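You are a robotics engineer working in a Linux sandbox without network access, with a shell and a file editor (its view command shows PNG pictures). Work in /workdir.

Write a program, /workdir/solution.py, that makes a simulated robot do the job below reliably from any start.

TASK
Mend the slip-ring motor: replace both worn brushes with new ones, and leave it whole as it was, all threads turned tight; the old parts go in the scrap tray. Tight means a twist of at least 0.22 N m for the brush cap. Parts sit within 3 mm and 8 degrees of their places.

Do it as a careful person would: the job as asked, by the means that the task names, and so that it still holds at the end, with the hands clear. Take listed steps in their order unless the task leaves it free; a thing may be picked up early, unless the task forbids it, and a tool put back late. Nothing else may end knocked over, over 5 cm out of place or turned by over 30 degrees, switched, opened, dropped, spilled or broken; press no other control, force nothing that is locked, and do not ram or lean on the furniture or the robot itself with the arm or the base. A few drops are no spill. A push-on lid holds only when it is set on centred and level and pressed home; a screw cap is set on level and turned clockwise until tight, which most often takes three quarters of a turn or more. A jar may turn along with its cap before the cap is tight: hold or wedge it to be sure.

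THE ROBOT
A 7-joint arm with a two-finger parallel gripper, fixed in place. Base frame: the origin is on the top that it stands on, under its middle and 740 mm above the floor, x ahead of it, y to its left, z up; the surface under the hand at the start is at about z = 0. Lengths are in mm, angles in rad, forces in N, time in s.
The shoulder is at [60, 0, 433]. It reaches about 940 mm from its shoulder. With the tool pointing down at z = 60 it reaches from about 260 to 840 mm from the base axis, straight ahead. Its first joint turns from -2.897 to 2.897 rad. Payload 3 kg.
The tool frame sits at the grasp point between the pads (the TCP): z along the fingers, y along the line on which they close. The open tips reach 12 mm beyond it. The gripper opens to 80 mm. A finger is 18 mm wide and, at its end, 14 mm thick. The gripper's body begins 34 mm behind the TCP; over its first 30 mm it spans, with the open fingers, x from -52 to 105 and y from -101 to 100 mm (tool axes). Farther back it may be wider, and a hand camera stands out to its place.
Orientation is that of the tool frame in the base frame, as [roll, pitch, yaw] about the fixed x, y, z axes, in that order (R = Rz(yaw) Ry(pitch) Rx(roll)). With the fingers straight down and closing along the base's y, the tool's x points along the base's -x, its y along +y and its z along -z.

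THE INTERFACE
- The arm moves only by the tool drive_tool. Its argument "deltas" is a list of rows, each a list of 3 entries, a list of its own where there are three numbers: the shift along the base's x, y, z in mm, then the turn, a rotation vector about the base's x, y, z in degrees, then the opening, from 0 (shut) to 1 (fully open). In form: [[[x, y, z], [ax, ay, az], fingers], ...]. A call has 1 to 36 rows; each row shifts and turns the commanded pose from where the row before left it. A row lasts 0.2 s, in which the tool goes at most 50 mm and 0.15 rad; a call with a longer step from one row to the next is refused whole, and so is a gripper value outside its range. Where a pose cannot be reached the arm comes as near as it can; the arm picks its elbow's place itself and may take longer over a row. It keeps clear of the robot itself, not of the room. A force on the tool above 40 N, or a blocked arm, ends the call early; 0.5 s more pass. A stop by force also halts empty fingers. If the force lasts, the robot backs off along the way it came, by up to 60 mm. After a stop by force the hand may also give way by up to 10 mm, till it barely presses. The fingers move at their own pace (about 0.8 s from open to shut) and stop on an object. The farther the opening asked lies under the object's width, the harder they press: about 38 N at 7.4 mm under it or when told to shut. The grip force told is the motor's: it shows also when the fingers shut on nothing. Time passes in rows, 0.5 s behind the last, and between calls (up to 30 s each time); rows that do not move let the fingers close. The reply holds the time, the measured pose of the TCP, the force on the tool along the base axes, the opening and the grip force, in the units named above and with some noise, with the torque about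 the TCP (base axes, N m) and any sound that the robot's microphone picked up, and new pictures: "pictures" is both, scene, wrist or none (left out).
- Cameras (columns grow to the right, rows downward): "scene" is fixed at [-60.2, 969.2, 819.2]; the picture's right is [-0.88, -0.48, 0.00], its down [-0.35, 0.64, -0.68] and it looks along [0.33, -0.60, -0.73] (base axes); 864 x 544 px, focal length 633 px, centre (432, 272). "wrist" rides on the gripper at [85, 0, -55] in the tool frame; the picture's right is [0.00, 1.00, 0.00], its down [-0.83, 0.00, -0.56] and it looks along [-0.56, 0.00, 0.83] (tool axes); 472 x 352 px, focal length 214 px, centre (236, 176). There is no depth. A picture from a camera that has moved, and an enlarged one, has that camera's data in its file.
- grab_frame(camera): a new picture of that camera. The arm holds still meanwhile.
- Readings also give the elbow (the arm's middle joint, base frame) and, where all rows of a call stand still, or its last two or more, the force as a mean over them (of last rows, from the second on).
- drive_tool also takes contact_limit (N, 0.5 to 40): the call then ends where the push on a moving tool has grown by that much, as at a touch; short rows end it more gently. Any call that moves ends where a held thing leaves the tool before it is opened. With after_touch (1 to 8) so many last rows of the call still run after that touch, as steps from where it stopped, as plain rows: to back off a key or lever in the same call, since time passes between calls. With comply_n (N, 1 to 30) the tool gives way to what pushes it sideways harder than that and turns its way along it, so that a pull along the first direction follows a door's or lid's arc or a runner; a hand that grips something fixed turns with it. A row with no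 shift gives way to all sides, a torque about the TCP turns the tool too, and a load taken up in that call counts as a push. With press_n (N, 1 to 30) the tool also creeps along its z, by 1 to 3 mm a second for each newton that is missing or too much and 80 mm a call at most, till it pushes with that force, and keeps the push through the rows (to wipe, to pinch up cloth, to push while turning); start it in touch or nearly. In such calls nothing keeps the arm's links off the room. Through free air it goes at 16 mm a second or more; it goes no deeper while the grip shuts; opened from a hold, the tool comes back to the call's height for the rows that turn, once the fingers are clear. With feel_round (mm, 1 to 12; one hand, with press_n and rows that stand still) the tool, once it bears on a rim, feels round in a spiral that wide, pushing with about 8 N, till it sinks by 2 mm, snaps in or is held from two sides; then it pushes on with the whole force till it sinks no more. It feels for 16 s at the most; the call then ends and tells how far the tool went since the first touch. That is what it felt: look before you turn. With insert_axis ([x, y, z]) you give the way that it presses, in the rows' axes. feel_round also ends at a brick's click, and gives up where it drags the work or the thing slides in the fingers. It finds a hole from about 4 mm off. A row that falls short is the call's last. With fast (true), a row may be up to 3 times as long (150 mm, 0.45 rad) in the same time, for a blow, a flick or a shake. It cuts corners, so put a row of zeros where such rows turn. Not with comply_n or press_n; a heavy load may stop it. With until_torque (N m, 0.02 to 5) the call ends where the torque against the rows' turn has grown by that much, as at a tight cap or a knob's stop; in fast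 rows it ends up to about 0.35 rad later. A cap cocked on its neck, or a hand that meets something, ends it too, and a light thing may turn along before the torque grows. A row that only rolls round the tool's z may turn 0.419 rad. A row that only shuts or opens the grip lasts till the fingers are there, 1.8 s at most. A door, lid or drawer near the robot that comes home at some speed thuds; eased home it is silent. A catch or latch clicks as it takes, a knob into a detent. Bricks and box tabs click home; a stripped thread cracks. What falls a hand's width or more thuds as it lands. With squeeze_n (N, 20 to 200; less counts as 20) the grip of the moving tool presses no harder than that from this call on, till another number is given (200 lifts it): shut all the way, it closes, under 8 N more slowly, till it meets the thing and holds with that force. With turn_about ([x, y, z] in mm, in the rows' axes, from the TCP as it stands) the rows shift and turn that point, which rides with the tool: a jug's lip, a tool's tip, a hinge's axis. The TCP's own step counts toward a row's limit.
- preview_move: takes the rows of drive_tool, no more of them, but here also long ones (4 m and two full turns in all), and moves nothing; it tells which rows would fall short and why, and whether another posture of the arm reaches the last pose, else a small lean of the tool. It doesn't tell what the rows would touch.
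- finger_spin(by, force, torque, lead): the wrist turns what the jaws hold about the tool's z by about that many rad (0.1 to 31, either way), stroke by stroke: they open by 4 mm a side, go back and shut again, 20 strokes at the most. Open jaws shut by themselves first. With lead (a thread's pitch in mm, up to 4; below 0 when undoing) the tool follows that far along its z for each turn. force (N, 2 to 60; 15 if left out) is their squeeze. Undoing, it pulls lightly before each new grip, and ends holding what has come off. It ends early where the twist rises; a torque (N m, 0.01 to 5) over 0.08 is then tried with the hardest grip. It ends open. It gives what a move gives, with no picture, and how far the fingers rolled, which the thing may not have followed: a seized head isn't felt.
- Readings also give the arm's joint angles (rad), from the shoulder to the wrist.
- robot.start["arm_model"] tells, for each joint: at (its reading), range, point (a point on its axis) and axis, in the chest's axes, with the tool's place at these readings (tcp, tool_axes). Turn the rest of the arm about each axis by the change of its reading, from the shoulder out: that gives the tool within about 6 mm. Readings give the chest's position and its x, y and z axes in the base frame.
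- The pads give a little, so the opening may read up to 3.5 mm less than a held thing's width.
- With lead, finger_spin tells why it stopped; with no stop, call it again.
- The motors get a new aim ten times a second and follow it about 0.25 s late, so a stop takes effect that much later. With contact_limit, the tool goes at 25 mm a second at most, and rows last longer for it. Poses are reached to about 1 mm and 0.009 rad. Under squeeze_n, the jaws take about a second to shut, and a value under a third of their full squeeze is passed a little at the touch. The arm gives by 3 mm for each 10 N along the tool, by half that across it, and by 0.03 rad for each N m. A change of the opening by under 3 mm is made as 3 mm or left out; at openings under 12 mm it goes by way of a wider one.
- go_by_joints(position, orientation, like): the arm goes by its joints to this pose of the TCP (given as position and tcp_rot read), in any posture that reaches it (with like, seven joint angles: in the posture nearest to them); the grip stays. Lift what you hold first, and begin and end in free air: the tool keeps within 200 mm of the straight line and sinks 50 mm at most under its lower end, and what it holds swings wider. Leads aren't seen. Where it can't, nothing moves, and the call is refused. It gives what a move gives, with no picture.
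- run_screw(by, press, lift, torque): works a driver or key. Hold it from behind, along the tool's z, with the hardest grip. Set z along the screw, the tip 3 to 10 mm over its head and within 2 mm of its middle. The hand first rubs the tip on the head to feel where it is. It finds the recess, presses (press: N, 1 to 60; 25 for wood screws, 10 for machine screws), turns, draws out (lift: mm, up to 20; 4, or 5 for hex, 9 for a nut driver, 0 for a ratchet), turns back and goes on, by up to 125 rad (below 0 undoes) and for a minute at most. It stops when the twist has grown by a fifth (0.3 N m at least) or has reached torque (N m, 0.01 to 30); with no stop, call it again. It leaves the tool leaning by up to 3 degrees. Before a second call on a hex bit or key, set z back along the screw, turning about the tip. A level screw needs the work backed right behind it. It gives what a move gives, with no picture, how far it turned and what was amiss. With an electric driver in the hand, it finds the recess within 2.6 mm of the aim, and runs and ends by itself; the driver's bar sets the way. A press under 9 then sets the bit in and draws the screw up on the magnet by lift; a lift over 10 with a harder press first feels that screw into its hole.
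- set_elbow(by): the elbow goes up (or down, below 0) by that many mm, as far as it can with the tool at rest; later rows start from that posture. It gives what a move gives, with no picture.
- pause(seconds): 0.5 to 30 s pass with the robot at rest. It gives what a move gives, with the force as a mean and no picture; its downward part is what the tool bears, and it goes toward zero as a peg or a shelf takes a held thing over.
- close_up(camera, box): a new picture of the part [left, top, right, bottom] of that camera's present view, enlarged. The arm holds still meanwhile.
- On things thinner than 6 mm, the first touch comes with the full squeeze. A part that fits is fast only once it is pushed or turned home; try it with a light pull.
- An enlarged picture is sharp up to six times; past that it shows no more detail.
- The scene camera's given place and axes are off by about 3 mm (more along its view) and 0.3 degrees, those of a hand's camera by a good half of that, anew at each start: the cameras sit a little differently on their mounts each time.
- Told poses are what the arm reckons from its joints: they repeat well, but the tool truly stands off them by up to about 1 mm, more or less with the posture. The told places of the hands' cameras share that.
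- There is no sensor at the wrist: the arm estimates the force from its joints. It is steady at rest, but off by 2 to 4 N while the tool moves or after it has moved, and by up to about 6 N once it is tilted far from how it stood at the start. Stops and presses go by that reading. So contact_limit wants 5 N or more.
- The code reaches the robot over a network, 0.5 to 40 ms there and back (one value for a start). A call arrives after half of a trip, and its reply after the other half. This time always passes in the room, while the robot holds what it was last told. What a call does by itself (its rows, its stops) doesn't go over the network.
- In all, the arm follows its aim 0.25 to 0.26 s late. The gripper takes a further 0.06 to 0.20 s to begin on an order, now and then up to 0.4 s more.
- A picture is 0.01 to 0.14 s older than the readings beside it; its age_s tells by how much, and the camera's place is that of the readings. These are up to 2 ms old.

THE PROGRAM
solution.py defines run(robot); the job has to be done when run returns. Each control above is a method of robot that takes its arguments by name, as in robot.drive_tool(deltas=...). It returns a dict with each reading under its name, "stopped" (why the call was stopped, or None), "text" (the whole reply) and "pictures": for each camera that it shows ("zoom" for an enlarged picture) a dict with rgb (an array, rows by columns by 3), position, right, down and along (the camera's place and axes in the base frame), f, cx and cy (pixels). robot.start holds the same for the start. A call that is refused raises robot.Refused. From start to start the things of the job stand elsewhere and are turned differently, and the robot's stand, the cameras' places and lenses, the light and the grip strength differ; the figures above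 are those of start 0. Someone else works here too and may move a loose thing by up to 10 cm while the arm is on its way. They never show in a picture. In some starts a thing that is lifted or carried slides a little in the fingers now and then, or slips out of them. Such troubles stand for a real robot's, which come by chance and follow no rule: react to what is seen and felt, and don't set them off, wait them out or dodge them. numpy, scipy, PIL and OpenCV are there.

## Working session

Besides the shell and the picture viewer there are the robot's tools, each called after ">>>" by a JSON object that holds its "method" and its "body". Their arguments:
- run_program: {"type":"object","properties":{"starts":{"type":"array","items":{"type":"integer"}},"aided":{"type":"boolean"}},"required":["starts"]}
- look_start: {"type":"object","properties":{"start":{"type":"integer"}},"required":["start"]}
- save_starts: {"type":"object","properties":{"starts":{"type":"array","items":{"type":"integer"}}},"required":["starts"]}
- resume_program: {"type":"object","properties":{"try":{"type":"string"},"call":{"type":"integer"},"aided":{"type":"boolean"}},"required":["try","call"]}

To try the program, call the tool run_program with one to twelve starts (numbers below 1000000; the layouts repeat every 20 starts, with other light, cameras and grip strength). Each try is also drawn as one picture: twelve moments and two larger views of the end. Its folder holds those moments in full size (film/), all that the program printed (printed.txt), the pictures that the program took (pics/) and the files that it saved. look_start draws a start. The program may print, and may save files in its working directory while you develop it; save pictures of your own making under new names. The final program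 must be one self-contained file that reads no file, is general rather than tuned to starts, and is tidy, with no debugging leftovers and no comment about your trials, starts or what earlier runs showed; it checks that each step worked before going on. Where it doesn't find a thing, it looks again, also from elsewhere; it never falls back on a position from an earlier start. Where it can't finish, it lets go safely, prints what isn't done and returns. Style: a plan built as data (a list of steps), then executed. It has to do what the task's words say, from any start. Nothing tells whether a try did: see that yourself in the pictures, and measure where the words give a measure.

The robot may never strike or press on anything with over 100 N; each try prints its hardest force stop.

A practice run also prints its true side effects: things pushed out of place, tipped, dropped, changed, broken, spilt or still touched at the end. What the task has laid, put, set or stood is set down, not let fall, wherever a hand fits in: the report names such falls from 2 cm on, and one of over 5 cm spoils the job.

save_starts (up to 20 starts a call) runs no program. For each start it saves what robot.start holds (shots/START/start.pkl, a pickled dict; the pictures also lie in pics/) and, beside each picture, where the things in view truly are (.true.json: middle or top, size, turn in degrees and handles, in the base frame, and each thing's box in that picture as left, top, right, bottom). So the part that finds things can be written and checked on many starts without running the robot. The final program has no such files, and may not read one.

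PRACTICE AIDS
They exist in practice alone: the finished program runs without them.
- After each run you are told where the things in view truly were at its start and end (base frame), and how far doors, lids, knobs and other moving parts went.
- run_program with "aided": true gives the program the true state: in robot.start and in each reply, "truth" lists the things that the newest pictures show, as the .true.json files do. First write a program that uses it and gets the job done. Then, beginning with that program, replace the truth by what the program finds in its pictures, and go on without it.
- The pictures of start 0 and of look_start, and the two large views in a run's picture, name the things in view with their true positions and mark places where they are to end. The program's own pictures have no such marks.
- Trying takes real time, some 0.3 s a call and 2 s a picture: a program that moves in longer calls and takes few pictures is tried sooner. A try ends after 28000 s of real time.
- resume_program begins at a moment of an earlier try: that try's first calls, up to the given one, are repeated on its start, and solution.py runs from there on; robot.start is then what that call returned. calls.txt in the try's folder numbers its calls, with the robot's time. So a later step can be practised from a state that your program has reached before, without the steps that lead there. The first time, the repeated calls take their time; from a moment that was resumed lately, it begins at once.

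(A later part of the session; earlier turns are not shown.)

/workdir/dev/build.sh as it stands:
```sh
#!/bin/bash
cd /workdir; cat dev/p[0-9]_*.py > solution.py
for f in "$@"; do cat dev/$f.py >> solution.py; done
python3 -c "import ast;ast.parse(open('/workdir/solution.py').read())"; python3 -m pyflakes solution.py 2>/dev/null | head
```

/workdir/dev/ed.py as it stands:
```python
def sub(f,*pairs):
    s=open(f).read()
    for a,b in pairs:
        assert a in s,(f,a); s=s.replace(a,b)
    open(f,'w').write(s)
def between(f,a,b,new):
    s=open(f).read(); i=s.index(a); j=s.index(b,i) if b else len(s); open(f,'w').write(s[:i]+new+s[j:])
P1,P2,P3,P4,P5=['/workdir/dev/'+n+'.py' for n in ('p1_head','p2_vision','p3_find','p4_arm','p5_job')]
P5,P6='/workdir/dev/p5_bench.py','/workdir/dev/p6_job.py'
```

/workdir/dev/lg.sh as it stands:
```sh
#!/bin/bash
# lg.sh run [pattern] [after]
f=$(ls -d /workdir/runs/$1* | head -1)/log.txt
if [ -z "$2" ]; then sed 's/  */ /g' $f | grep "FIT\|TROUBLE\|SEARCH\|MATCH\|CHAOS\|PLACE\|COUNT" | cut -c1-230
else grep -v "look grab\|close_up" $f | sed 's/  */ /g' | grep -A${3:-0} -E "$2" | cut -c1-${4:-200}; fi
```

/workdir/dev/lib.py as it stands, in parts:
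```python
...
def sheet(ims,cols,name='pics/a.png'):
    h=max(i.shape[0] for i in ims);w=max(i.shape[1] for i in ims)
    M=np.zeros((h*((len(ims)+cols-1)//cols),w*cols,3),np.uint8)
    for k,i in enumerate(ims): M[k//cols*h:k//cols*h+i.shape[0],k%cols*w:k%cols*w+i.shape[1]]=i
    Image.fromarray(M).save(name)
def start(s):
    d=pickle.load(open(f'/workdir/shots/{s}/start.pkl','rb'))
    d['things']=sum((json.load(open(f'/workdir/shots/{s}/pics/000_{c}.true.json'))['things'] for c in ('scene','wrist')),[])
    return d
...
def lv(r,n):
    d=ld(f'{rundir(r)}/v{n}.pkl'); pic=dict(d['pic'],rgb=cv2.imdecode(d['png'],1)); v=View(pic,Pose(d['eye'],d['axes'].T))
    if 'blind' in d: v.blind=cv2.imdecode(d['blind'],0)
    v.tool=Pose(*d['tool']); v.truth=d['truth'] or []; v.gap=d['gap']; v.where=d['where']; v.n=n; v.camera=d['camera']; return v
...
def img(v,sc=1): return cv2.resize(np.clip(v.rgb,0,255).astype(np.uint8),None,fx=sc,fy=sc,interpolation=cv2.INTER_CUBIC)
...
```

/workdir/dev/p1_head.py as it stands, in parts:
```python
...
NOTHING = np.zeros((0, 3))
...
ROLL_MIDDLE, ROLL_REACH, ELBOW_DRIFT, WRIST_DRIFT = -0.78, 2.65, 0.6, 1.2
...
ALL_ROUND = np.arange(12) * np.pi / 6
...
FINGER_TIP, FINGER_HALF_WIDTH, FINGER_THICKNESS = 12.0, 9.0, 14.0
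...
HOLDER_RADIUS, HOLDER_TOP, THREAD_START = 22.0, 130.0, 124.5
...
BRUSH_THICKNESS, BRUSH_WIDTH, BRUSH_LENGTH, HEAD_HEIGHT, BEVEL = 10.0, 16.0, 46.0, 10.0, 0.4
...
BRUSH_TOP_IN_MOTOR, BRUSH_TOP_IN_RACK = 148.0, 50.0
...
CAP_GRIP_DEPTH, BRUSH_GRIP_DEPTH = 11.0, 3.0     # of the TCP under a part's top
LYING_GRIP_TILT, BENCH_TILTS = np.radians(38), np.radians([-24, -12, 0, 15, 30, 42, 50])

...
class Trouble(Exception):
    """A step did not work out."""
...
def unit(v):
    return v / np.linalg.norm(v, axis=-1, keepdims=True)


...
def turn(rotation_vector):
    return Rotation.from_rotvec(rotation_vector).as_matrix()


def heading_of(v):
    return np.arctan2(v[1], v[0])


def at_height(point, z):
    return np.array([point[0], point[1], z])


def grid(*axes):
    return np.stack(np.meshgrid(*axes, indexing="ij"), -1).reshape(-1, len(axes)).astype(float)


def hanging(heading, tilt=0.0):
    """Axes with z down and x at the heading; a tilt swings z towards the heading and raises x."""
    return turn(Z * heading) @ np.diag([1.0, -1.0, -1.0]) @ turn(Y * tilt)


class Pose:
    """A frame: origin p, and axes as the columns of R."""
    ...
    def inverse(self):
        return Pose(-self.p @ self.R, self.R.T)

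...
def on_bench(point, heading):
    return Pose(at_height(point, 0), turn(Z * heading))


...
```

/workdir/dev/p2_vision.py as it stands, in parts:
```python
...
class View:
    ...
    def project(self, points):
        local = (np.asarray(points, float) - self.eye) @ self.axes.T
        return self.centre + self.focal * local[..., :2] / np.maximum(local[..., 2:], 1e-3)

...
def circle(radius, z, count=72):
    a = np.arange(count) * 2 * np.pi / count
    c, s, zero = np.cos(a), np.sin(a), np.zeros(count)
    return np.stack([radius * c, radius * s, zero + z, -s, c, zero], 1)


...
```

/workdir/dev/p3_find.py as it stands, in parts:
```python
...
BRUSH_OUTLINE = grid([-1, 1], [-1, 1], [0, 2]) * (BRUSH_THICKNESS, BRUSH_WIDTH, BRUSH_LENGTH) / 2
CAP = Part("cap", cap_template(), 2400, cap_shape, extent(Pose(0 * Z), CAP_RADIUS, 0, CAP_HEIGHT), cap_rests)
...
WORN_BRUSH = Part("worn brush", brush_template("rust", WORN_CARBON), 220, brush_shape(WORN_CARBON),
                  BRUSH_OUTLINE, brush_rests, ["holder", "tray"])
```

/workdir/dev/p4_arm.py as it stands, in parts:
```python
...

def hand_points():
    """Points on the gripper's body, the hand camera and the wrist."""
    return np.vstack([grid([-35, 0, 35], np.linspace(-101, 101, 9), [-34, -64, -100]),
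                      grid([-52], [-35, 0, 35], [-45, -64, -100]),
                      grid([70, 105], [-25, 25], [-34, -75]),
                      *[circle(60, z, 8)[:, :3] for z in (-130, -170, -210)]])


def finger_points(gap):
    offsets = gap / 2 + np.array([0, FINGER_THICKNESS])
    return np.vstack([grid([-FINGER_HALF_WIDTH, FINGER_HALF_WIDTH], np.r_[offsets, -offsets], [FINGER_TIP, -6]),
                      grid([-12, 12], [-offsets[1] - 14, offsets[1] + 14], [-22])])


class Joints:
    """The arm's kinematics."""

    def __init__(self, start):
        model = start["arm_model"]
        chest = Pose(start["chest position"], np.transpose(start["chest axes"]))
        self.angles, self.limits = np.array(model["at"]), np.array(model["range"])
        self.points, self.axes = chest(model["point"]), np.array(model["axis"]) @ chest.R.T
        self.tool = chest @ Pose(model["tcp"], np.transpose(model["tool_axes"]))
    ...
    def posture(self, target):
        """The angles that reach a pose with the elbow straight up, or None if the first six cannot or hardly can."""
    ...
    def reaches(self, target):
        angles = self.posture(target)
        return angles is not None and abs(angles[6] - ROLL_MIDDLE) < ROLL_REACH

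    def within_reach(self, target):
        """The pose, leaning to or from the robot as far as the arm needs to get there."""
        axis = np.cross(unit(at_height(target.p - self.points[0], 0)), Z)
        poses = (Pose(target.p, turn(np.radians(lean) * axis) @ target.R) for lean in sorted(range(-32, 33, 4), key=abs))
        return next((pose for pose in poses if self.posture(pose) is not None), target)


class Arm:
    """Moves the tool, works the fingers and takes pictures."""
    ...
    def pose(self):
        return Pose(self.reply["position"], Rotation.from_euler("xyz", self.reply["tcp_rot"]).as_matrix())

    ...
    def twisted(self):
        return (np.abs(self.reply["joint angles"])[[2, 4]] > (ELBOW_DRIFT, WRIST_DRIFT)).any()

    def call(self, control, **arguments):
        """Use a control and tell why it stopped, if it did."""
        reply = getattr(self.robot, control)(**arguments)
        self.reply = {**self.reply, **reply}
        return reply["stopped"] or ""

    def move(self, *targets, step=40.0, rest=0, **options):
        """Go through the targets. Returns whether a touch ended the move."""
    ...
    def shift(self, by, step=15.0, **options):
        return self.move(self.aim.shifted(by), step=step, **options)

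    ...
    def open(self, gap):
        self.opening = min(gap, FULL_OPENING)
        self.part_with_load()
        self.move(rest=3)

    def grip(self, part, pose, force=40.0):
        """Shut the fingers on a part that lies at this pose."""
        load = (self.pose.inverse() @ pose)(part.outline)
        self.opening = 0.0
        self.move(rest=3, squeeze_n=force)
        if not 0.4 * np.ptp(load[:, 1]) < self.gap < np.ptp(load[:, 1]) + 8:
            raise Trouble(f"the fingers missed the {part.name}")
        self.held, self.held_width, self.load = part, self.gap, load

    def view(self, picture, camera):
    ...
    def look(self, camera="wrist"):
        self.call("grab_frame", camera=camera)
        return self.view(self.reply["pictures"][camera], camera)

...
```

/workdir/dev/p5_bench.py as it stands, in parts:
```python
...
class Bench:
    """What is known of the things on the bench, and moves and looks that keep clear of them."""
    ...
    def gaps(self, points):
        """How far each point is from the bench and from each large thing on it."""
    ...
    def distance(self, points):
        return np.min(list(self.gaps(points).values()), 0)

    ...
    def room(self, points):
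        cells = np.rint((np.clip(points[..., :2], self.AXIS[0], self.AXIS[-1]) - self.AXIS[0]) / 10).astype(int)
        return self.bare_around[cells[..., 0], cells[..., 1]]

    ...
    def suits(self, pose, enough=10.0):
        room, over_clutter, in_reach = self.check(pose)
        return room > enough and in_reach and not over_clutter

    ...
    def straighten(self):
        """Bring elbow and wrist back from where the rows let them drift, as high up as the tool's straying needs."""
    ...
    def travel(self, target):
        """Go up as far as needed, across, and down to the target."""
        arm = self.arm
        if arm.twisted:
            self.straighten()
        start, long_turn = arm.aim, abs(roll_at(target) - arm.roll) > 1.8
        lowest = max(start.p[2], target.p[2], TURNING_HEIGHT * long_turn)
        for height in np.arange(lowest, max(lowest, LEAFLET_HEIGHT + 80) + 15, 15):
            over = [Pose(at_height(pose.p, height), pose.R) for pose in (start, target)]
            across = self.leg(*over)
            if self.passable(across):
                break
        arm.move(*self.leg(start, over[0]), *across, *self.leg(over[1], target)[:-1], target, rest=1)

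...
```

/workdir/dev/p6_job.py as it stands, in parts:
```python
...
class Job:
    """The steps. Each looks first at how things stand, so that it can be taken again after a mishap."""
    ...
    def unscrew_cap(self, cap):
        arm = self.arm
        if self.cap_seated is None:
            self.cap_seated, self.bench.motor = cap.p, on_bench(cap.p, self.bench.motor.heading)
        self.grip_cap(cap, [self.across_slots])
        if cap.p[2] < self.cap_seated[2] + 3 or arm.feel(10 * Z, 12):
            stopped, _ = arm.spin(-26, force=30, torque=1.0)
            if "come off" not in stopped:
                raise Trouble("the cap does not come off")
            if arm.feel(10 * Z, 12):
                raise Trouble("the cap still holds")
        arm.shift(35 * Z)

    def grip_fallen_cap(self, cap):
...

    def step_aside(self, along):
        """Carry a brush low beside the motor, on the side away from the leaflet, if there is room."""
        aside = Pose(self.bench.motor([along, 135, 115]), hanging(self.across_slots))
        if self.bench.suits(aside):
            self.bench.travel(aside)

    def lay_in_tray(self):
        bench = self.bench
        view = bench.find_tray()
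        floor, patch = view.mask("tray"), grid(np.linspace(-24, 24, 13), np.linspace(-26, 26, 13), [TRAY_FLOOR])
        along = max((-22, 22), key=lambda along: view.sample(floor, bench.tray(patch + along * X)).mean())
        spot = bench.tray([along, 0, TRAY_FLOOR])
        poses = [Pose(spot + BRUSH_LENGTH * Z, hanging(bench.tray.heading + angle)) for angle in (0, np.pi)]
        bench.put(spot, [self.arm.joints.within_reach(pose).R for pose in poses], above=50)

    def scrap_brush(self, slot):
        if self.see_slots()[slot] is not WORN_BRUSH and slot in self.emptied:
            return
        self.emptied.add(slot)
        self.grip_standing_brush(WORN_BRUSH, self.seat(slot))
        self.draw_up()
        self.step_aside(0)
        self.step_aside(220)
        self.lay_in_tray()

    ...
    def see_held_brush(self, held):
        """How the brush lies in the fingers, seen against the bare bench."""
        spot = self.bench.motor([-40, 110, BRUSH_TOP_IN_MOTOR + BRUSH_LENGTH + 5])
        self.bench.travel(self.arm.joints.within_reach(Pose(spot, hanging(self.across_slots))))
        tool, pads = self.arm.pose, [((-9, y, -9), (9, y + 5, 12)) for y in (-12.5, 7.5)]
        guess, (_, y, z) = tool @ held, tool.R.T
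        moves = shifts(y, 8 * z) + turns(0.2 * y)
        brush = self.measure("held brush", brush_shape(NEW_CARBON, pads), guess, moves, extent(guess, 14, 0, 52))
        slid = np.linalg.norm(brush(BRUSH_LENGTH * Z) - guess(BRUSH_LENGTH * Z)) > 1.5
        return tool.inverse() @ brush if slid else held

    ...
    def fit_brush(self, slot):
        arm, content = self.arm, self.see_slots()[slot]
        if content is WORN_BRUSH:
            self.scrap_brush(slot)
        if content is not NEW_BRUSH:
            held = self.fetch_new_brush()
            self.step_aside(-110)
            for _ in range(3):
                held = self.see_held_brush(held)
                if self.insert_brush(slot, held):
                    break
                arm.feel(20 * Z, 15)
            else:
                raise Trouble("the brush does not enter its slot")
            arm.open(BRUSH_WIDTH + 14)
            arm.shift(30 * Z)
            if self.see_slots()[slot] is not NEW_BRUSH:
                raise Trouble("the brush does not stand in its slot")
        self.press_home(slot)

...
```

```bash
cd /workdir/dev; ./lg.sh 027_start58 "^#(19[5-9]|20[0-9]|21[0-6]) |PLACE worn" 0 200 | grep -v "^--" | head -24; ./lg.sh 027_start53 "see_standing_brush|FIT brush" 0 200 | head -5
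```

```text
 PLACE worn brush q0.49 centre[ 55.26 -316.15 10.48] axis[-0.98 0.19 -0. ] | new brush [220.0, -310.0, 125.0] yaw 180.0 tilt 0
 PLACE worn brush q0.64 centre[ 65.06 -320.55 11.31] axis[ 1. -0.02 -0.05] | new brush [220.0, -310.0, 125.0] yaw 180.0 tilt 0
 PLACE worn brush q0.53 centre[ 709.85 -517.79 -0.67] axis[ 1. -0.01 -0. ] | worn brush [560.0, -290.0, 11.0] yaw -161.0 tilt 90
#195 490.4 gather_scrap/find/lookouts/hover/travel p[ 455.4 -166.6 200.1] h-119.9 l[0.05 0.08] n15 e[ 0.12 -0.14 0.1 ] F[0.9, 0.6, -0.8] M0.02 g79.6/0.1 q[ 0.07 -0.02 0.38 -1.43] 
#197 492.4 gather_scrap/find/look_from_two_sides/hover/travel p[ 401.6 -180.3 114.8] h-119.9 l[0.05 0.08] n7 e[ 0.21 -0.85 -0.2 ] F[1.6, 0.8, -1.9] M0.18 g79.6/0.0 q[ 0.01 -0.04 0.07 -1.5 ] 
#199 498.7 gather_scrap/find/look_from_two_sides/hover/travel p[ 387.8 -225.6 115.4] h89.8 l[-0.17 0.02] n28 e[-1.09 0.51 0.4 ] F[-0.6, -0.3, -0.8] M-0.05 g79.6/0.0 q[-0.02 0.07 0.09 0.93] 
 PLACE worn brush q0.88 centre[ 388.25 -181.87 5.92] axis[ 0.1 1. -0. ] | worn brush [388.0, -182.0, 5.0] yaw -95.0 tilt 90
#201 503.6 gather_scrap/grip_fallen_brush/pick/open p[ 387.8 -225.6 115.4] h89.9 l[-0.23 0.03] n3 e[-0.76 0.35 0.28] F[-0.5, -0.3, -0.7] M-0.06 g30.6/0.0 q[-0.02 0.07 0.09 0.93] 
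#202 511.4 gather_scrap/grip_fallen_brush/pick/travel p[ 391.4 -160.8 59. ] h-95.8 l[-42. 4.41] n36 e[1.15 0.55 0.18] F[0.2, -1.4, -0.2] M0.05 g30.6/0.0 q[ 0.07 -1.68 0.77 -0.08] 
#203 512.1 gather_scrap/grip_fallen_brush/pick/travel p[ 391.1 -160.4 59.1] h-95.6 l[-41.89 4.31] n1 e[0.85 0.95 0.28] F[1.4, -2.0, -0.1] M-0.02 g30.6/0.1 q[ 0.07 -1.69 0.77 -0.08] 
#204 513.1 gather_scrap/grip_fallen_brush/pick p[ 389.9 -168. 51.3] h-95.8 l[-41.77 4.38] n2 e[ 0.3 0.01 -0.09] F[0.7, -0.9, -0.6] M-0.05 g30.6/0.0 q[ 0.06 -1.72 0.76 -0.07] 
#205 516.8 gather_scrap/grip_fallen_brush/pick/feel/shift p[ 386.2 -199.8 16.6] h-95.7 l[-41.88 4.44] n16 e[-0.39 -0.02 0.69] F[0.9, -0.3, 0.4] M-0.28 g30.6/0.1 q[ 0.01 -1.83 0.74 -0.01] 
#206 518.1 gather_scrap/grip_fallen_brush/pick/grip p[ 386.2 -199.8 16.6] h-95.7 l[-41.88 4.44] n3 e[-0.39 -0.02 0.69] F[0.8, -0.3, 0.5] M-0.28 g15.1/36.1 q[ 0.01 -1.83 0.74 -0.01] 
#207 520.9 gather_scrap/draw_up/feel/shift p[ 386.6 -199.6 48.1] h-95.7 l[-41.88 4.44] n11 e[0.01 0.18 0.19] F[0.3, -1.6, -0.9] M0.03 g15.1/36.2 q[ 0.01 -1.78 0.73 -0.07] 
#208 522.7 gather_scrap/lay_in_tray/find_tray/lookouts/hover/travel/straighten p[ 386.3 -199.8 215.2] h-95.5 l[-41.79 4.13] n6 e[-0.29 -0.02 0.2 ] F[0.9, -2.0, -2.9] M-0.11 g15.1/36.7 q[ 0. -1.41 0.71
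#209 523.5 gather_scrap/lay_in_tray/find_tray/lookouts/hover/travel/straighten/take_posture p[ 386.5 -199.8 214.9] h-95.5 l[-41.79 4.13] F[0.8, -2.0, -2.6] M-0.1 g15.1/36.0 q[ 0.01 -1.42 0.71 -0.57] 
#210 525.8 gather_scrap/lay_in_tray/find_tray/lookouts/hover/travel p[ 559.5 -270.6 200.1] h-90.0 l[-0. -0.02] n9 e[-0.26 -0.19 0.1 ] F[-1.0, -0.5, -0.7] M0.0 g15.1/35.6 q[ 0.23 -0.18 0.57 -1.95] 
#212 528.9 let_go/feel/shift p[ 559.8 -270. 235. ] h-90.0 l[-0. -0.02] n12 e[ 0.3 0.6 -0.1] F[-0.4, -1.1, -1.5] M0.13 g15.1/35.7 q[ 0.25 -0.14 0.64 -1.97] 
#213 534.1 let_go/put/travel p[393.1 -99.9 44.5] h150.1 l[-0.02 0.14] n23 e[ 0.76 -0.41 -0.5 ] F[0.0, 1.6, 0.0] M0.16 g15.1/36.0 q[-0.09 -0.28 -0.18 0.47] 
#214 537.1 let_go/put/feel/shift p[393.6 -99.2 15.5] h150.1 l[-0.02 0.14] n15 e[ 1.03 0.41 12.65] F[1.0, 0.9, 0.4] M0.05 g15.1/35.9 q[-0.09 -0.27 -0.24 0.46] stopped in row 12: the force on the tool c
#215 538.5 let_go/put/open p[393.6 -99.2 15.4] h150.1 l[-0.02 0.14] n3 e[ 1.03 0.41 -0.1 ] F[1.0, 0.9, 0.5] M0.04 g25.9/0.0 q[-0.09 -0.27 -0.24 0.46] 
#216 539.8 let_go/put/shift p[393.2 -99.4 60.6] h150.2 l[-0.02 0.14] n4 e[0.63 0.21 0.1 ] F[-0.3, 0.1, -1.8] M-0.05 g25.9/0.0 q[-0.08 -0.28 -0.14 0.46] 
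 PLACE worn brush q0.45 centre[ 82.23 -319.33 -6.39] axis[ 0. 0. -1.] | new brush [220.0, -310.0, 125.0] yaw 180.0 tilt 0
 PLACE worn brush q0.91 centre[ 416. -111.99 6.29] axis[ 0.87 -0.5 -0. ] | worn brush [416.0, -112.0, 5.0] yaw 150.0 tilt 90
#65 212.2 fit_brush/fetch_new_brush/see_standing_brush/hover/travel p[ 714.5 -160.1 90.3] h-139.4 l[0.11 0.02] n9 e[-0.06 0.39 -0.24] F[-0.1, 1.2, 0.1] M0.1 g25.2/0.1 q[-0.06 0.09 0.61 -1. ] 
 FIT brush_shape v16 q0.47 p[ 695.42 -174.98 45.74] h-135.2 moved[-0.13 1.76 0.19] [0. 0. 4.27] | new brush [699.0, -176.0, 27.0] yaw -45.0 tilt 0 0.0s
TROUBLE fit_brush/fetch_new_brush/see_standing_brush/measure ('the new brush is not seen clearly',)
--
#78 239.6 fit_brush/fetch_new_brush/see_standing_brush/hover/travel p[ 679.9 -157.5 84.5] h-46.1 l[-0.19 -0.05] n26 e[-0.96 0.83 0.25] F[0.4, 1.2, -1.2] M0.09 g39.3/0.1 q[ 0.15 -0.24 0.53 -2.43] 
```

View /workdir/runs/027_start58/film.png

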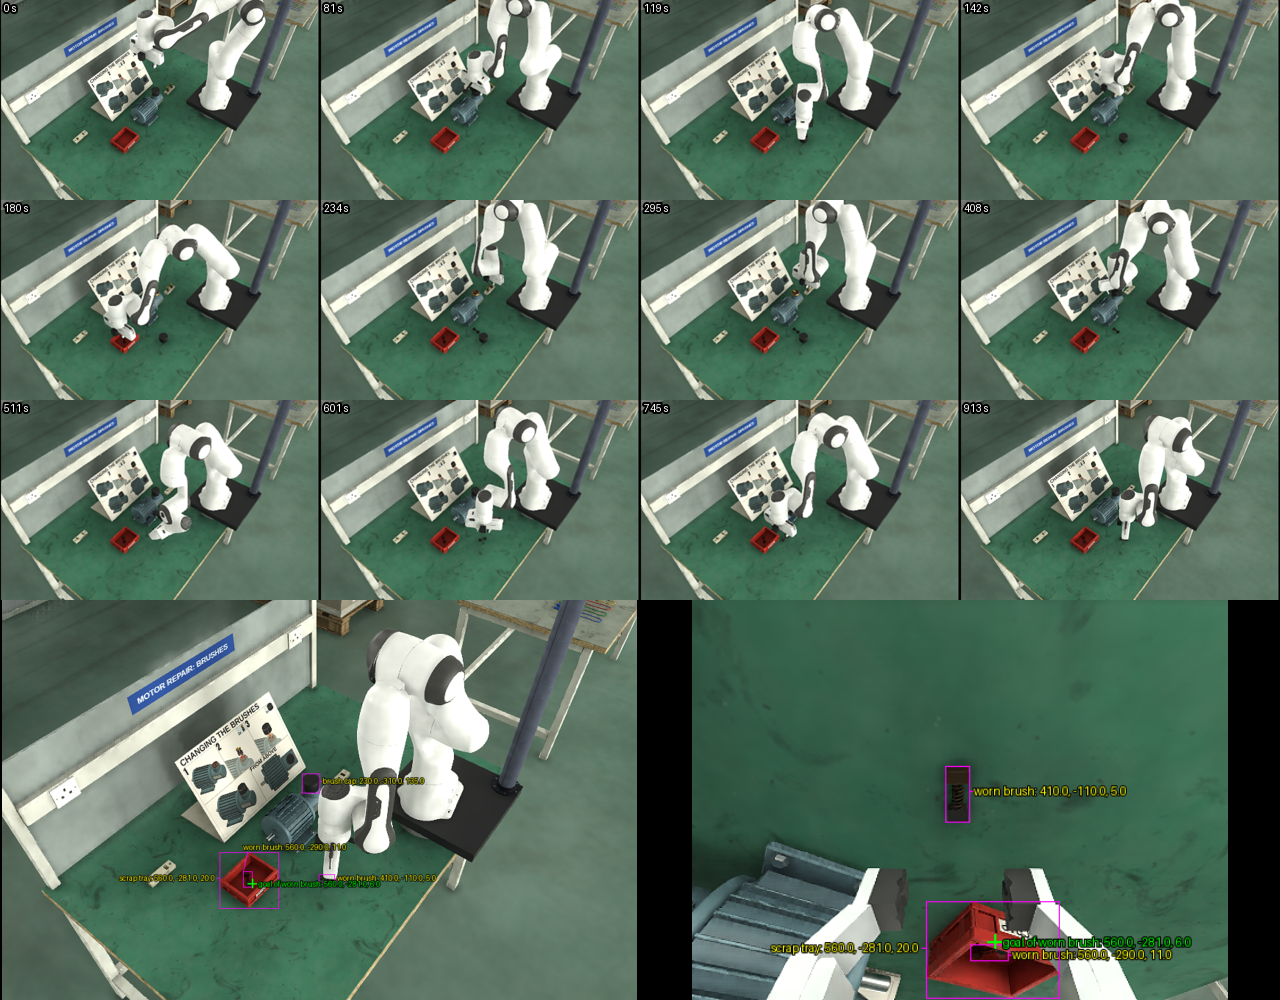

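```bash
cd /workdir/dev; ./lg.sh 027_start53 "^#(5[6-9]|6[0-5]) |MATCH brass|PLACE new" 0 200 | grep -v "^--" | head -14; cd ..; python3 - <<'E'
exec(open('/workdir/dev/lib.py').read())
r='027_start53'
ims=[img(lv(r,n)) for n in (13,14,15,16)]
sheet(ims,2)
E
```

```text
#56 191.3 scrap_brush/lay_in_tray/put/shift p[345.2 118.3 94.1] h134.3 l[-0.23 -0.09] n3 e[-0.84 -0.14 -0.4 ] F[1.7, 2.3, -3.4] M-0.12 g25.2/0.1 q[-0.24 -0.67 -0.15 1.72] 
#57 198.1 fit_brush/see_slots/hover/travel p[543.3 -35. 185. ] h-45.1 l[-0.06 0.23] n30 e[-1.04 0.97 0. ] F[-0.1, 1.8, 1.6] M0.06 g25.2/0.1 q[ 0.2 -0.15 0.41 -2.32] 
#59 200.5 fit_brush/fetch_new_brush/find/lookouts/hover/travel p[ 687.6 -162.2 199.9] h-59.8 l[-0.13 0.23] n9 e[-1.08 0.3 -0.1 ] F[-0.1, 0.5, -0.1] M0.17 g25.2/0.1 q[ 0.12 -0.11 0.71 -2.28] 
#61 202.3 fit_brush/fetch_new_brush/find/look_from_two_sides/hover/travel p[ 683. -149.8 115.4] h-59.8 l[ 0.2 -0.12] n6 e[-0.33 0.27 0.4 ] F[0.2, 1.9, 0.5] M0.04 g25.2/0.0 q[ 0.11 -0.14 0.56 -2.25] 
#63 207.7 fit_brush/fetch_new_brush/find/look_from_two_sides/hover/travel p[ 720. -170.5 115.3] h179.8 l[0.09 0.11] n24 e[-0.83 1.22 0.3 ] F[0.1, 1.8, -0.3] M0.01 g25.2/0.1 q[-0.21 0.26 0.68 -0.4 ] 
 MATCH brass v[13, 14, 15] s0.86 centre[ 698.52 -174.38 24.13] axis[-0.03 0.07 -1. ] | new brush [699.0, -176.0, 27.0] yaw -45.0 tilt 0 1.3s
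 PLACE new brush q0.67 centre[ 695.56 -176.74 22.54] axis[ 0. 0. -1.] | new brush [699.0, -176.0, 27.0] yaw -45.0 tilt 0
#65 212.2 fit_brush/fetch_new_brush/see_standing_brush/hover/travel p[ 714.5 -160.1 90.3] h-139.4 l[0.11 0.02] n9 e[-0.06 0.39 -0.24] F[-0.1, 1.2, 0.1] M0.1 g25.2/0.1 q[-0.06 0.09 0.61 -1. ] 
 MATCH brass v[18, 19, 20] s0.87 centre[ 698.16 -175.06 23.87] axis[-0.02 0.05 -1. ] | new brush [699.0, -176.0, 27.0] yaw -45.0 tilt 0 1.3s
 PLACE new brush q0.73 centre[ 698.22 -176.33 26.25] axis[ 0. 0. -1.] | new brush [699.0, -176.0, 27.0] yaw -45.0 tilt 0
 MATCH brass v[26, 27, 28] s0.85 centre[ 728.45 -205.71 24.49] axis[-0.06 0.07 -1. ] | new brush [730.0, -207.0, 27.0] yaw -45.0 tilt 0 1.4s
 PLACE new brush q0.65 centre[ 729.14 -207.17 26.33] axis[ 0. 0. -1.] | new brush [730.0, -207.0, 27.0] yaw -45.0 tilt 0
```

View /workdir/pics/a.png

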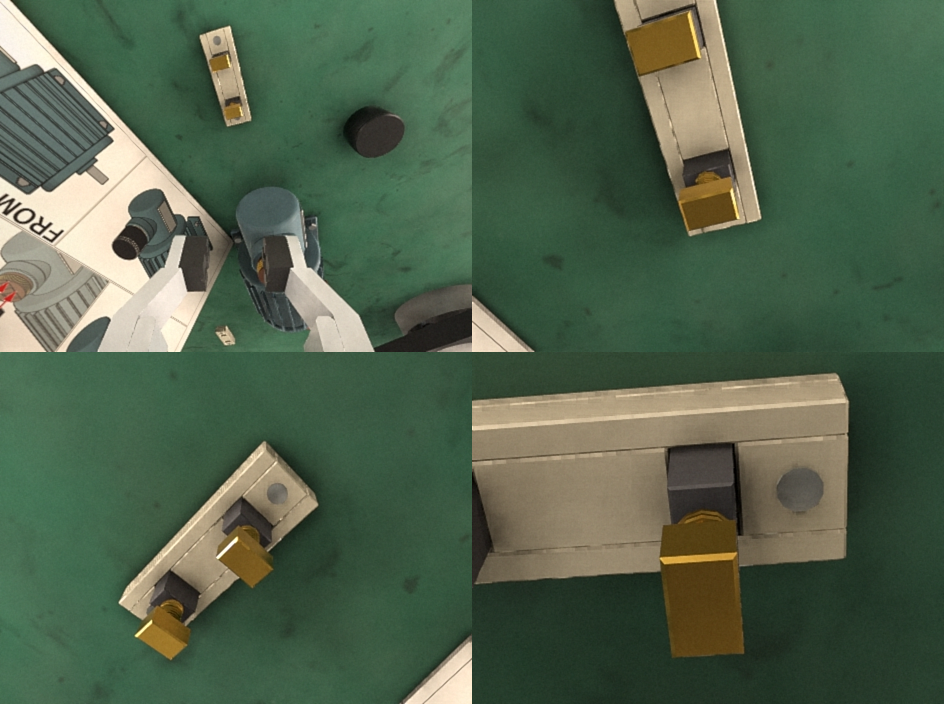

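```bash
cd /workdir/dev; cat > x3.py <<'E'

def run(robot):
    arm = Arm(robot); scene = arm.look('scene'); ims = []
    spot = np.array([300., 480, 380]); d = scene.eye - spot
    for h, t in ((heading_of(d) + np.pi / 2, 0), (heading_of(d), -0.7), (heading_of(d) + np.pi, 0.75)):
        R = hanging(h, t)
        if t == 0: R = turn(np.cross(unit(at_height(d, 0)), Z) * 0.65) @ R
        try: arm.move(Pose(spot, R), rest=2)
        except Trouble as e: print(e)
        c = scene.project(arm.pose([0, 0, -60]))
        arm.call('close_up', camera='scene', box=[int(c[0] - 150), int(c[1] - 120), int(c[0] + 150), int(c[1] + 120)])
        v = arm.view(arm.reply['pictures']['zoom'], 'scene'); im = v.rgb.astype(np.uint8).copy()
        for p in v.project(arm.pose(np.vstack([hand_points(), finger_points(arm.gap)]))): cv2.circle(im, tuple(np.rint(p).astype(int)), 2, (255, 0, 255), -1)
        ims.append(im)
    cv2.imwrite('hand.png', np.hstack(ims)[..., ::-1])
E
./build.sh x3
```

```text
(no output)
```

>>> {"method": "run_program", "body": {"starts": [0], "aided": true}}

```text
start 0: the program crashed; ended at 3 s after 3 calls; force stops 0; side effects: none; picture: runs/028_start0/film.png
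truly, at the start (base frame, mm): new brush middle [320.0, 232.0, 27.0], turned -90.0 degrees; new brush middle [320.0, 188.0, 27.0], turned -90.0 degrees; brush cap middle [310.0, 380.0, 135.0], turned -90.0 degrees; scrap tray top [280.0, 710.0, 6.0], turned -90.0 degrees; leaflet middle [502.0, 448.0, 133.0], turned -91.0 degrees
truly, at the end (base frame, mm): new brush middle [320.0, 232.0, 27.0], turned -90.0 degrees; new brush middle [320.0, 188.0, 27.0], turned -90.0 degrees; brush cap middle [310.0, 380.0, 135.0], turned -90.0 degrees; scrap tray top [280.0, 710.0, 6.0], turned -90.0 degrees; leaflet middle [502.0, 448.0, 133.0], turned -91.0 degrees; scrap tray middle [280.0, 710.0, 20.0], turned -90.0 degrees
Traceback (most recent call last):
  File "solution.py", line 1398, in run
    arm.call('close_up', camera='scene', box=[int(c[0] - 150), int(c[1] - 120), int(c[0] + 150), int(c[1] + 120)])
    ~~~~~~~~^^^^^^^^^^^^^^^^^^^^^^^^^^^^^^^^^^^^^^^^^^^^^^^^^^^^^^^^^^^^^^^^^^^^^^^^^^^^^^^^^^^^^^^^^^^^^^^^^^^^^^
  File "solution.py", line 650, in call
    reply = getattr(self.robot, control)(**arguments)
Refused: -22 is not a number from 0 to 544
```

View /workdir/runs/028_start0/hand.png

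```text
The path /workdir/runs/028_start0/hand.png does not exist. Please provide a valid path.
```

```bash
cd /workdir/dev; sed -i 's/spot = np.array(\[300., 480, 380\])/spot = np.array([130., 520, 200])/; s/^        arm.call(.close_up/        c = np.clip(c, (150, 120), (714, 424)); arm.call('"'"'close_up/' x3.py; ./build.sh x3
```

```text
(no output)
```

>>> {"method": "run_program", "body": {"starts": [1], "aided": true}}

```text
start 1: the program ran to its end; ended at 19 s after 8 calls; force stops 0; side effects: none; picture: runs/029_start1/film.png
truly, at the start (base frame, mm): new brush middle [370.0, 282.0, 27.0], turned -90.0 degrees; new brush middle [370.0, 238.0, 27.0], turned -90.0 degrees; brush cap middle [360.0, 430.0, 135.0], turned -90.0 degrees; scrap tray top [330.0, 760.0, 6.0], turned -90.0 degrees
truly, at the end (base frame, mm): new brush middle [370.0, 282.0, 27.0], turned -90.0 degrees; new brush middle [370.0, 238.0, 27.0], turned -90.0 degrees; brush cap middle [360.0, 430.0, 135.0], turned -90.0 degrees; scrap tray top [330.0, 760.0, 6.0], turned -90.0 degrees; scrap tray middle [330.0, 760.0, 20.0], turned -90.0 degrees
```

View /workdir/runs/029_start1/hand.png

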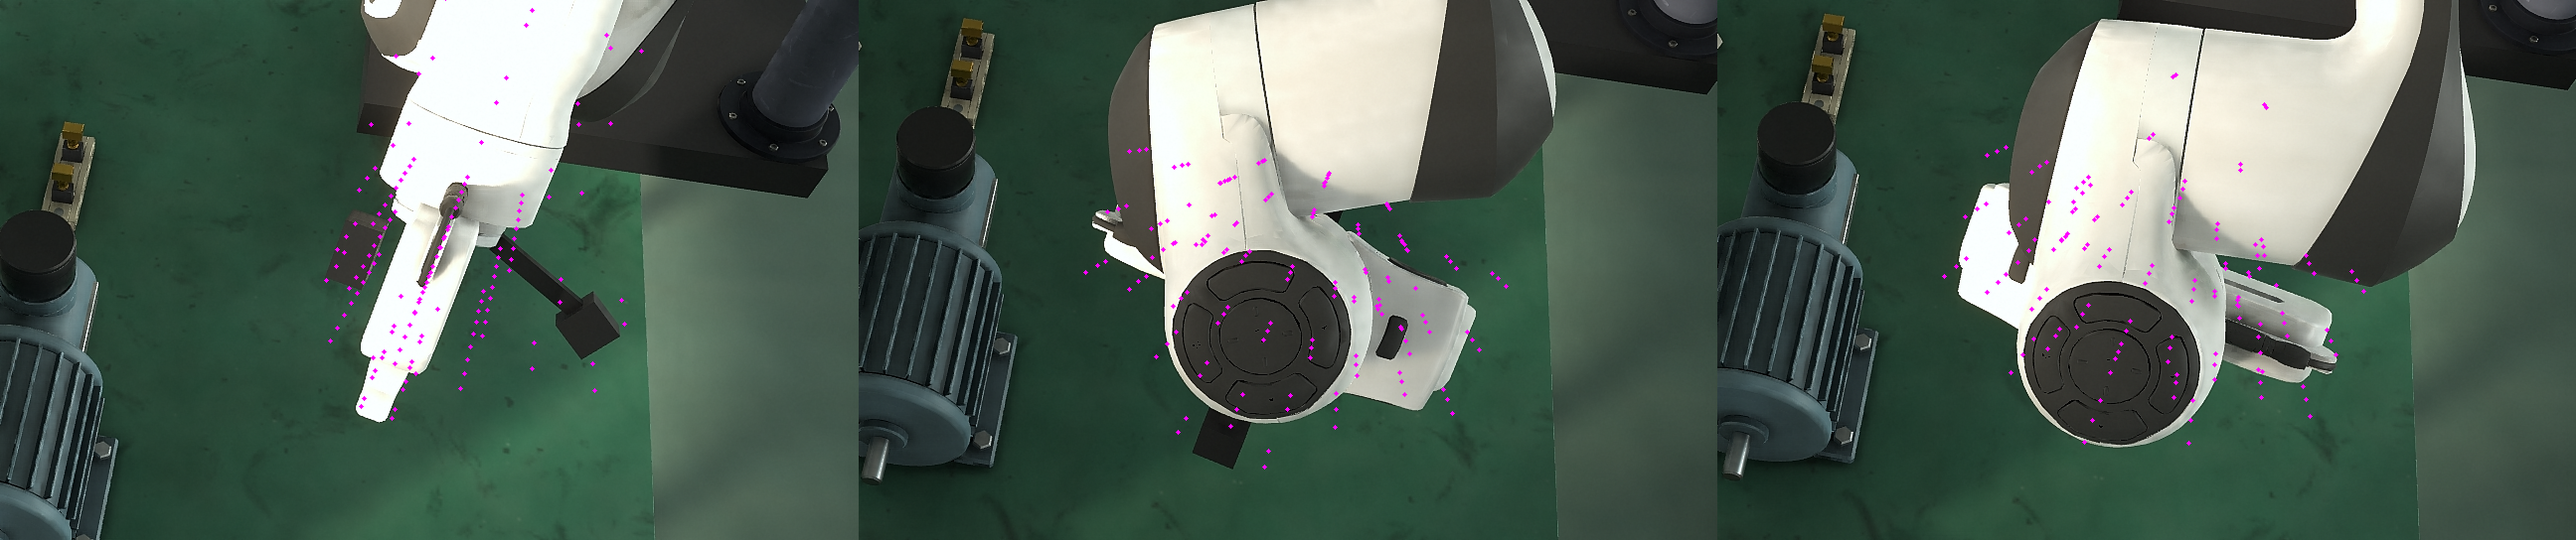

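```bash
cd /workdir/dev; cat > x3.py <<'E'

def run(robot):
    arm = Arm(robot); scene = arm.look('scene'); ims = []
    spot = np.array([150., 500, 200]); d = unit(scene.eye - spot - 60 * Z); h = heading_of(d); side = np.cross(Z, unit(at_height(d, 0)))
    el = np.arcsin(d[2])
    for hh, plane in ((h + np.pi / 2, 'xz'), (h + np.pi, 'yz'), (h - np.pi / 2, 'xz')):
        R = turn(-side * el) @ hanging(hh)
        try: arm.move(Pose(spot, R), rest=2)
        except Trouble as e: print(e)
        print(arm.pose.inverse()(scene.eye))
        c = np.clip(scene.project(arm.pose([0, 0, -60])), (150, 120), (714, 424))
        arm.call('close_up', camera='scene', box=[int(c[0] - 150), int(c[1] - 120), int(c[0] + 150), int(c[1] + 120)])
        v = arm.view(arm.reply['pictures']['zoom'], 'scene')
        a, b = np.meshgrid(np.arange(-130, 130, .4), np.arange(-200, 30, .4))
        P = np.stack([a, 0 * a, b] if plane == 'xz' else [0 * a - 40, a, b], -1)
        im = cv2.remap(v.rgb.astype(np.uint8), v.project(arm.pose(P)).astype(np.float32), None, cv2.INTER_CUBIC)
        for x in range(-120, 130, 20):
            for z in range(-200, 30, 20): cv2.circle(im, (int((x + 130) / .4), int((z + 200) / .4)), 2, (255, 0, 0) if x == 0 or z == 0 else (0, 0, 255), -1)
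        ims.append(im)
    cv2.imwrite('hand.png', np.hstack(ims)[..., ::-1])
E
./build.sh x3
```

```text
(no output)
```

>>> {"method": "run_program", "body": {"starts": [2], "aided": true}}

```text
start 2: the program ran to its end; ended at 9 s after 7 calls; force stops 0; side effects: none; picture: runs/030_start2/film.png
truly, at the start (base frame, mm): new brush middle [370.0, 232.0, 27.0], turned -90.0 degrees; new brush middle [370.0, 188.0, 27.0], turned -90.0 degrees; brush cap middle [360.0, 380.0, 135.0], turned -90.0 degrees; scrap tray top [330.0, 710.0, 6.0], turned -90.0 degrees
truly, at the end (base frame, mm): new brush middle [370.0, 232.0, 27.0], turned -90.0 degrees; new brush middle [370.0, 188.0, 27.0], turned -90.0 degrees; brush cap middle [360.0, 380.0, 135.0], turned -90.0 degrees; scrap tray top [330.0, 710.0, 6.0], turned -90.0 degrees; scrap tray middle [330.0, 710.0, 20.0], turned -90.0 degrees
[ -1.73791564 782.33613786 -44.67926859]
[-7.82667832e+02 -3.13327330e-01 -4.22546723e+01]
[-158.04651321 -766.53818063  -45.9002974 ]
```

View /workdir/runs/030_start2/hand.png

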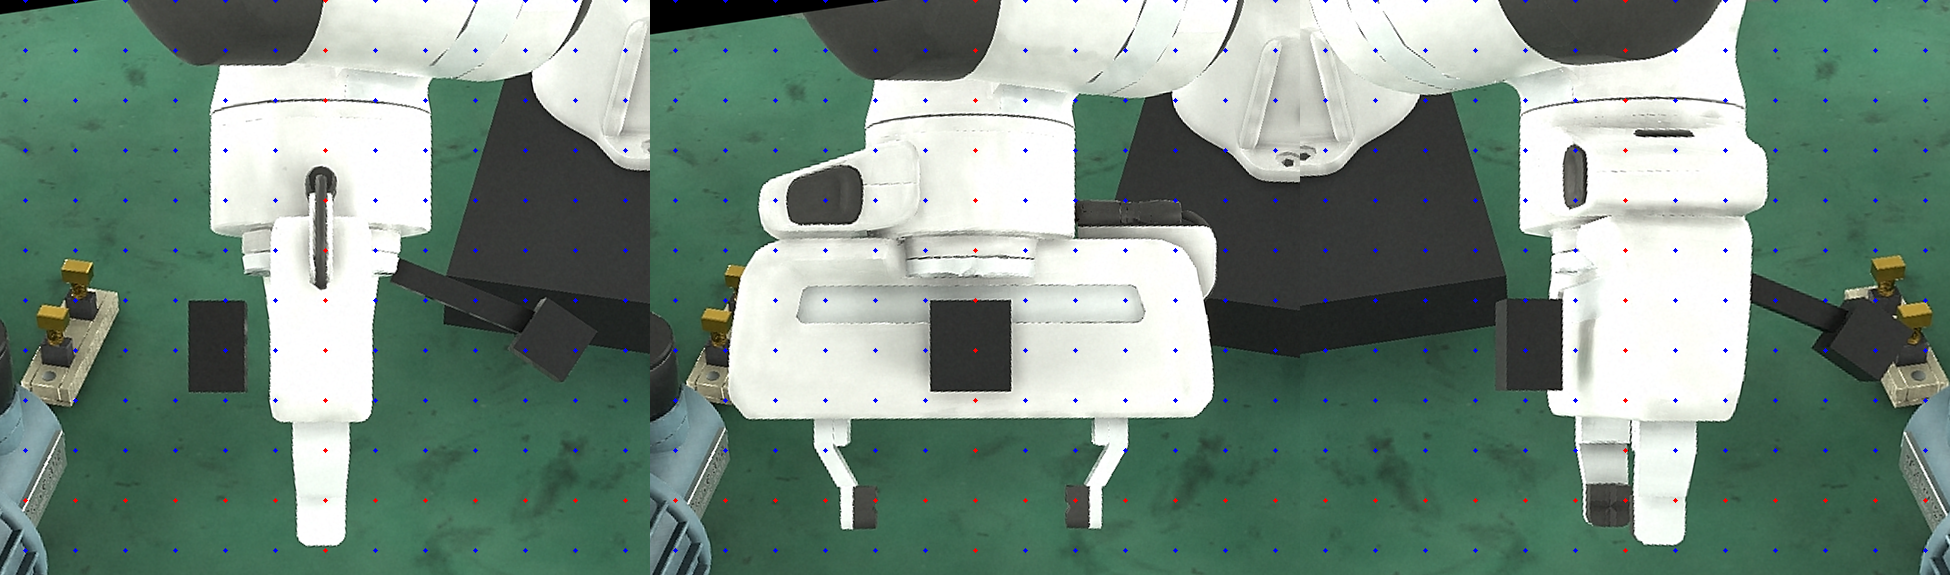

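```bash
cd /workdir/dev; cp p*.py bak/; python3 - <<'E'
exec(open('/workdir/dev/ed.py').read())
between(P4,"def hand_points():","class Joints:",'''def hand_points():
    """Points on the gripper's body, the block on its back, the hand camera and the wrist."""
    across = np.linspace(-101, 101, 11)
    return np.vstack([grid([-21, 21], across, [-34, -62]), grid([-30, 30], across, [-95]),
                      grid([-52], [-16, 16], [-44, -62, -80]),
                      *[grid([x], [-16, 16], [z]) for x, z in ((55, -75), (76, -55), (96, -44), (110, -66))],
                      grid([-25, 55], [-88], [-130]),
                      *[circle(radius, z, 10)[:, :3] for radius, z in ((48, -110), (55, -145), (72, -175), (72, -210))]])


def finger_points(gap):
    offsets = gap / 2 + np.array([0, FINGER_THICKNESS])
    return np.vstack([grid([-FINGER_HALF_WIDTH, FINGER_HALF_WIDTH], np.r_[offsets, -offsets], [FINGER_TIP, -6]),
                      grid([-11, 11], [-offsets[1] - 10, offsets[1] + 10], [-22])])


''')
sub(P1,("np.radians([-24, -12, 0, 15, 30, 42, 50])","np.radians([-30, -15, 0, 15, 30, 42, 50, 56])"))
sub(P4,("""        self.move(rest=3, squeeze_n=force)
""","""        try:
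            self.move(rest=3, squeeze_n=force)
        except Trouble:     # the first finger to touch a fixed part can halt them both
            self.move(rest=3)
"""))
sub(P4,("""        return (np.abs(self.reply["joint angles"])[[2, 4]] > (ELBOW_DRIFT, WRIST_DRIFT)).any()
""","""        \"\"\"Whether elbow or wrist has drifted far from the usual posture for this pose.\"\"\"
        usual = self.joints.posture(self.aim)
        drift = np.abs(np.subtract(self.reply["joint angles"], 0 if usual is None else usual))
        return drift[2] > ELBOW_DRIFT or drift[4] > WRIST_DRIFT
"""))
sub(P5,("""        if arm.twisted:
            self.straighten()
""","""        if arm.twisted:
            arm.call("set_elbow", by=200)
        if arm.twisted:
            self.straighten()
"""))
sub(P6,("""                raise Trouble("the cap still holds")
        arm.shift(35 * Z)
""","""                raise Trouble("the cap still holds")
        arm.move(Pose(arm.aim.p + 35 * Z, hanging(self.across_slots)))
"""),
("""        aside = Pose(self.bench.motor([along, 135, 115]), hanging(self.across_slots))
        if self.bench.suits(aside):
            self.bench.travel(aside)
""","""        spot = self.bench.motor([along, 135 if height < HOLDER_TOP else 110, height])
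        self.bench.travel(self.arm.joints.within_reach(Pose(spot, hanging(self.across_slots))))
"""),("def step_aside(self, along):","def step_aside(self, along, height):"),
('"""Carry a brush low beside the motor, on the side away from the leaflet, if there is room."""','"""Carry a brush beside the motor, on the side away from the leaflet."""'),
("step_aside(0)","step_aside(0, 115)"),("step_aside(220)","step_aside(220, 115)"),("step_aside(-110)","step_aside(-110, 115)"),
("""        spot = self.bench.motor([-40, 110, BRUSH_TOP_IN_MOTOR + BRUSH_LENGTH + 5])
        self.bench.travel(self.arm.joints.within_reach(Pose(spot, hanging(self.across_slots))))
""","""        self.step_aside(-40, BRUSH_TOP_IN_MOTOR + BRUSH_LENGTH + 5)
"""),
("for angle in (0, np.pi)]\n        bench.put","for angle in ALL_ROUND]\n        bench.put"))
E
cat > t13.py <<'E'
exec(open('/workdir/dev/lib.py').read())
import types,sys
class FA:
    def __init__(s,d): s.joints=Joints(d); s.roll=-0.78; s.gap=80; s.load=NOTHING; s.pose=None
def setup(sn):
    d=start(sn); cap=[x for x in d['things'] if x['name']=='brush cap'][0]
    b=Bench(FA(d)); b.motor=on_bench(cap['centre'],np.radians(cap['yaw']+180)); b.bare_around=np.full((181,181),200.)
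    lf=[x for x in d['things'] if x['name']=='leaflet']
    if lf: h=np.radians(lf[0]['yaw']); b.leaflet=on_bench(lf[0]['centre'],h); b.leaflet=b.leaflet@Pose([0,-97,0])
    j=Job.__new__(Job); j.bench=b; j.arm=b.arm
    return j,b
class Got(Exception): pass
def feas(j,fn,*a):
    def pick(part,pose,grasps,costs=None):
        gap=min(np.abs((grasps[0].inverse()@pose)(part.outline)[:,1]).max()*2.5+11,80)
        ok=[g for g in grasps if j.bench.distance(g(hand_points())).min()>4]
        ok=[g for g in ok if j.bench.distance(g(finger_points(min(np.abs((g.inverse()@pose)(part.outline)[:,1]).max()*2.5+11,80)))).min()>0]
        raise Got(any(j.arm.joints.reaches(g) for g in ok))
    j.bench.pick=pick
    try: fn(*a)
    except Got as e: return e.args[0]
if __name__=='__main__':
  for sn in (0,5,16):
    j,b=setup(sn); print('start',sn,'cap | brush (feasible of 4 headings)')
    for v in (125,110,95,85,75,65,55,45):
        row='';row2=''
        for u in range(-100,260,20):
            p=b.motor([u,v,33]); cap=Pose(p,hanging(0))
            g=b.gaps(cap(CAP.outline)); row+=' ' if g['motor'].min()<0 else '.' if feas(j,j.grip_fallen_cap,cap) else 'X'
            n=t=0
            for h in np.radians([0,45,90,135,180,225,270,315]):
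                R=hanging(h+b.motor.heading,np.pi/2); br=Pose(at_height(p,5)-23*R[:,2],R)
                if b.gaps(br(BRUSH_OUTLINE))['motor'].min()<0: continue
                t+=1; n+=feas(j,j.grip_fallen_brush,WORN_BRUSH,br)
            row2+=' ' if not t else '.' if n==t else str(t-n)
        print(f'{v:4d} {row} | {row2}')
E
cd ..; time python3 dev/t13.py
```

```text
start 0 cap | brush (feasible of 4 headings)
 125 .................. | 1.................
 110 .................. | .........2332.....
  95 .................. | ..1....32.....1...
  85 ..........XX...... | .1211.532    .1...
  75 .......        ... | 1122.1632    212..
  65 ......X         .. | .1244461      14..
  55 ......X         .. | 12356462      242.
  45 ...             .. | 11476772       73.
start 5 cap | brush (feasible of 4 headings)
 125 .................. | .11.11............
 110 .................. | .....21112332.....
  95 .................. | ..1122242.....1...
  85 ......X.X.XX...... | .12452632    .1...
  75 ......X        ... | ..3464732    212..
  65 ....X.X         .. | ..257571      12..
  55 ...XX.X         .. | .1277572      23..
  45 ...             .. | .2278772       62.
start 16 cap | brush (feasible of 4 headings)
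 125 .................. | .1................
 110 .................. | .........2332.....
  95 .................. | 1....1232.....1...
  85 ..........XX...... | 121111532    .1...
  75 .......        ... | 113223632    212..
  65 ......X         .. | ..134461      12..
  55 ......X         .. | 13246462      23..
  45 ...             .. | .3366772       62.
real	1m47.473s
user	1m47.288s
sys	0m0.089s
```

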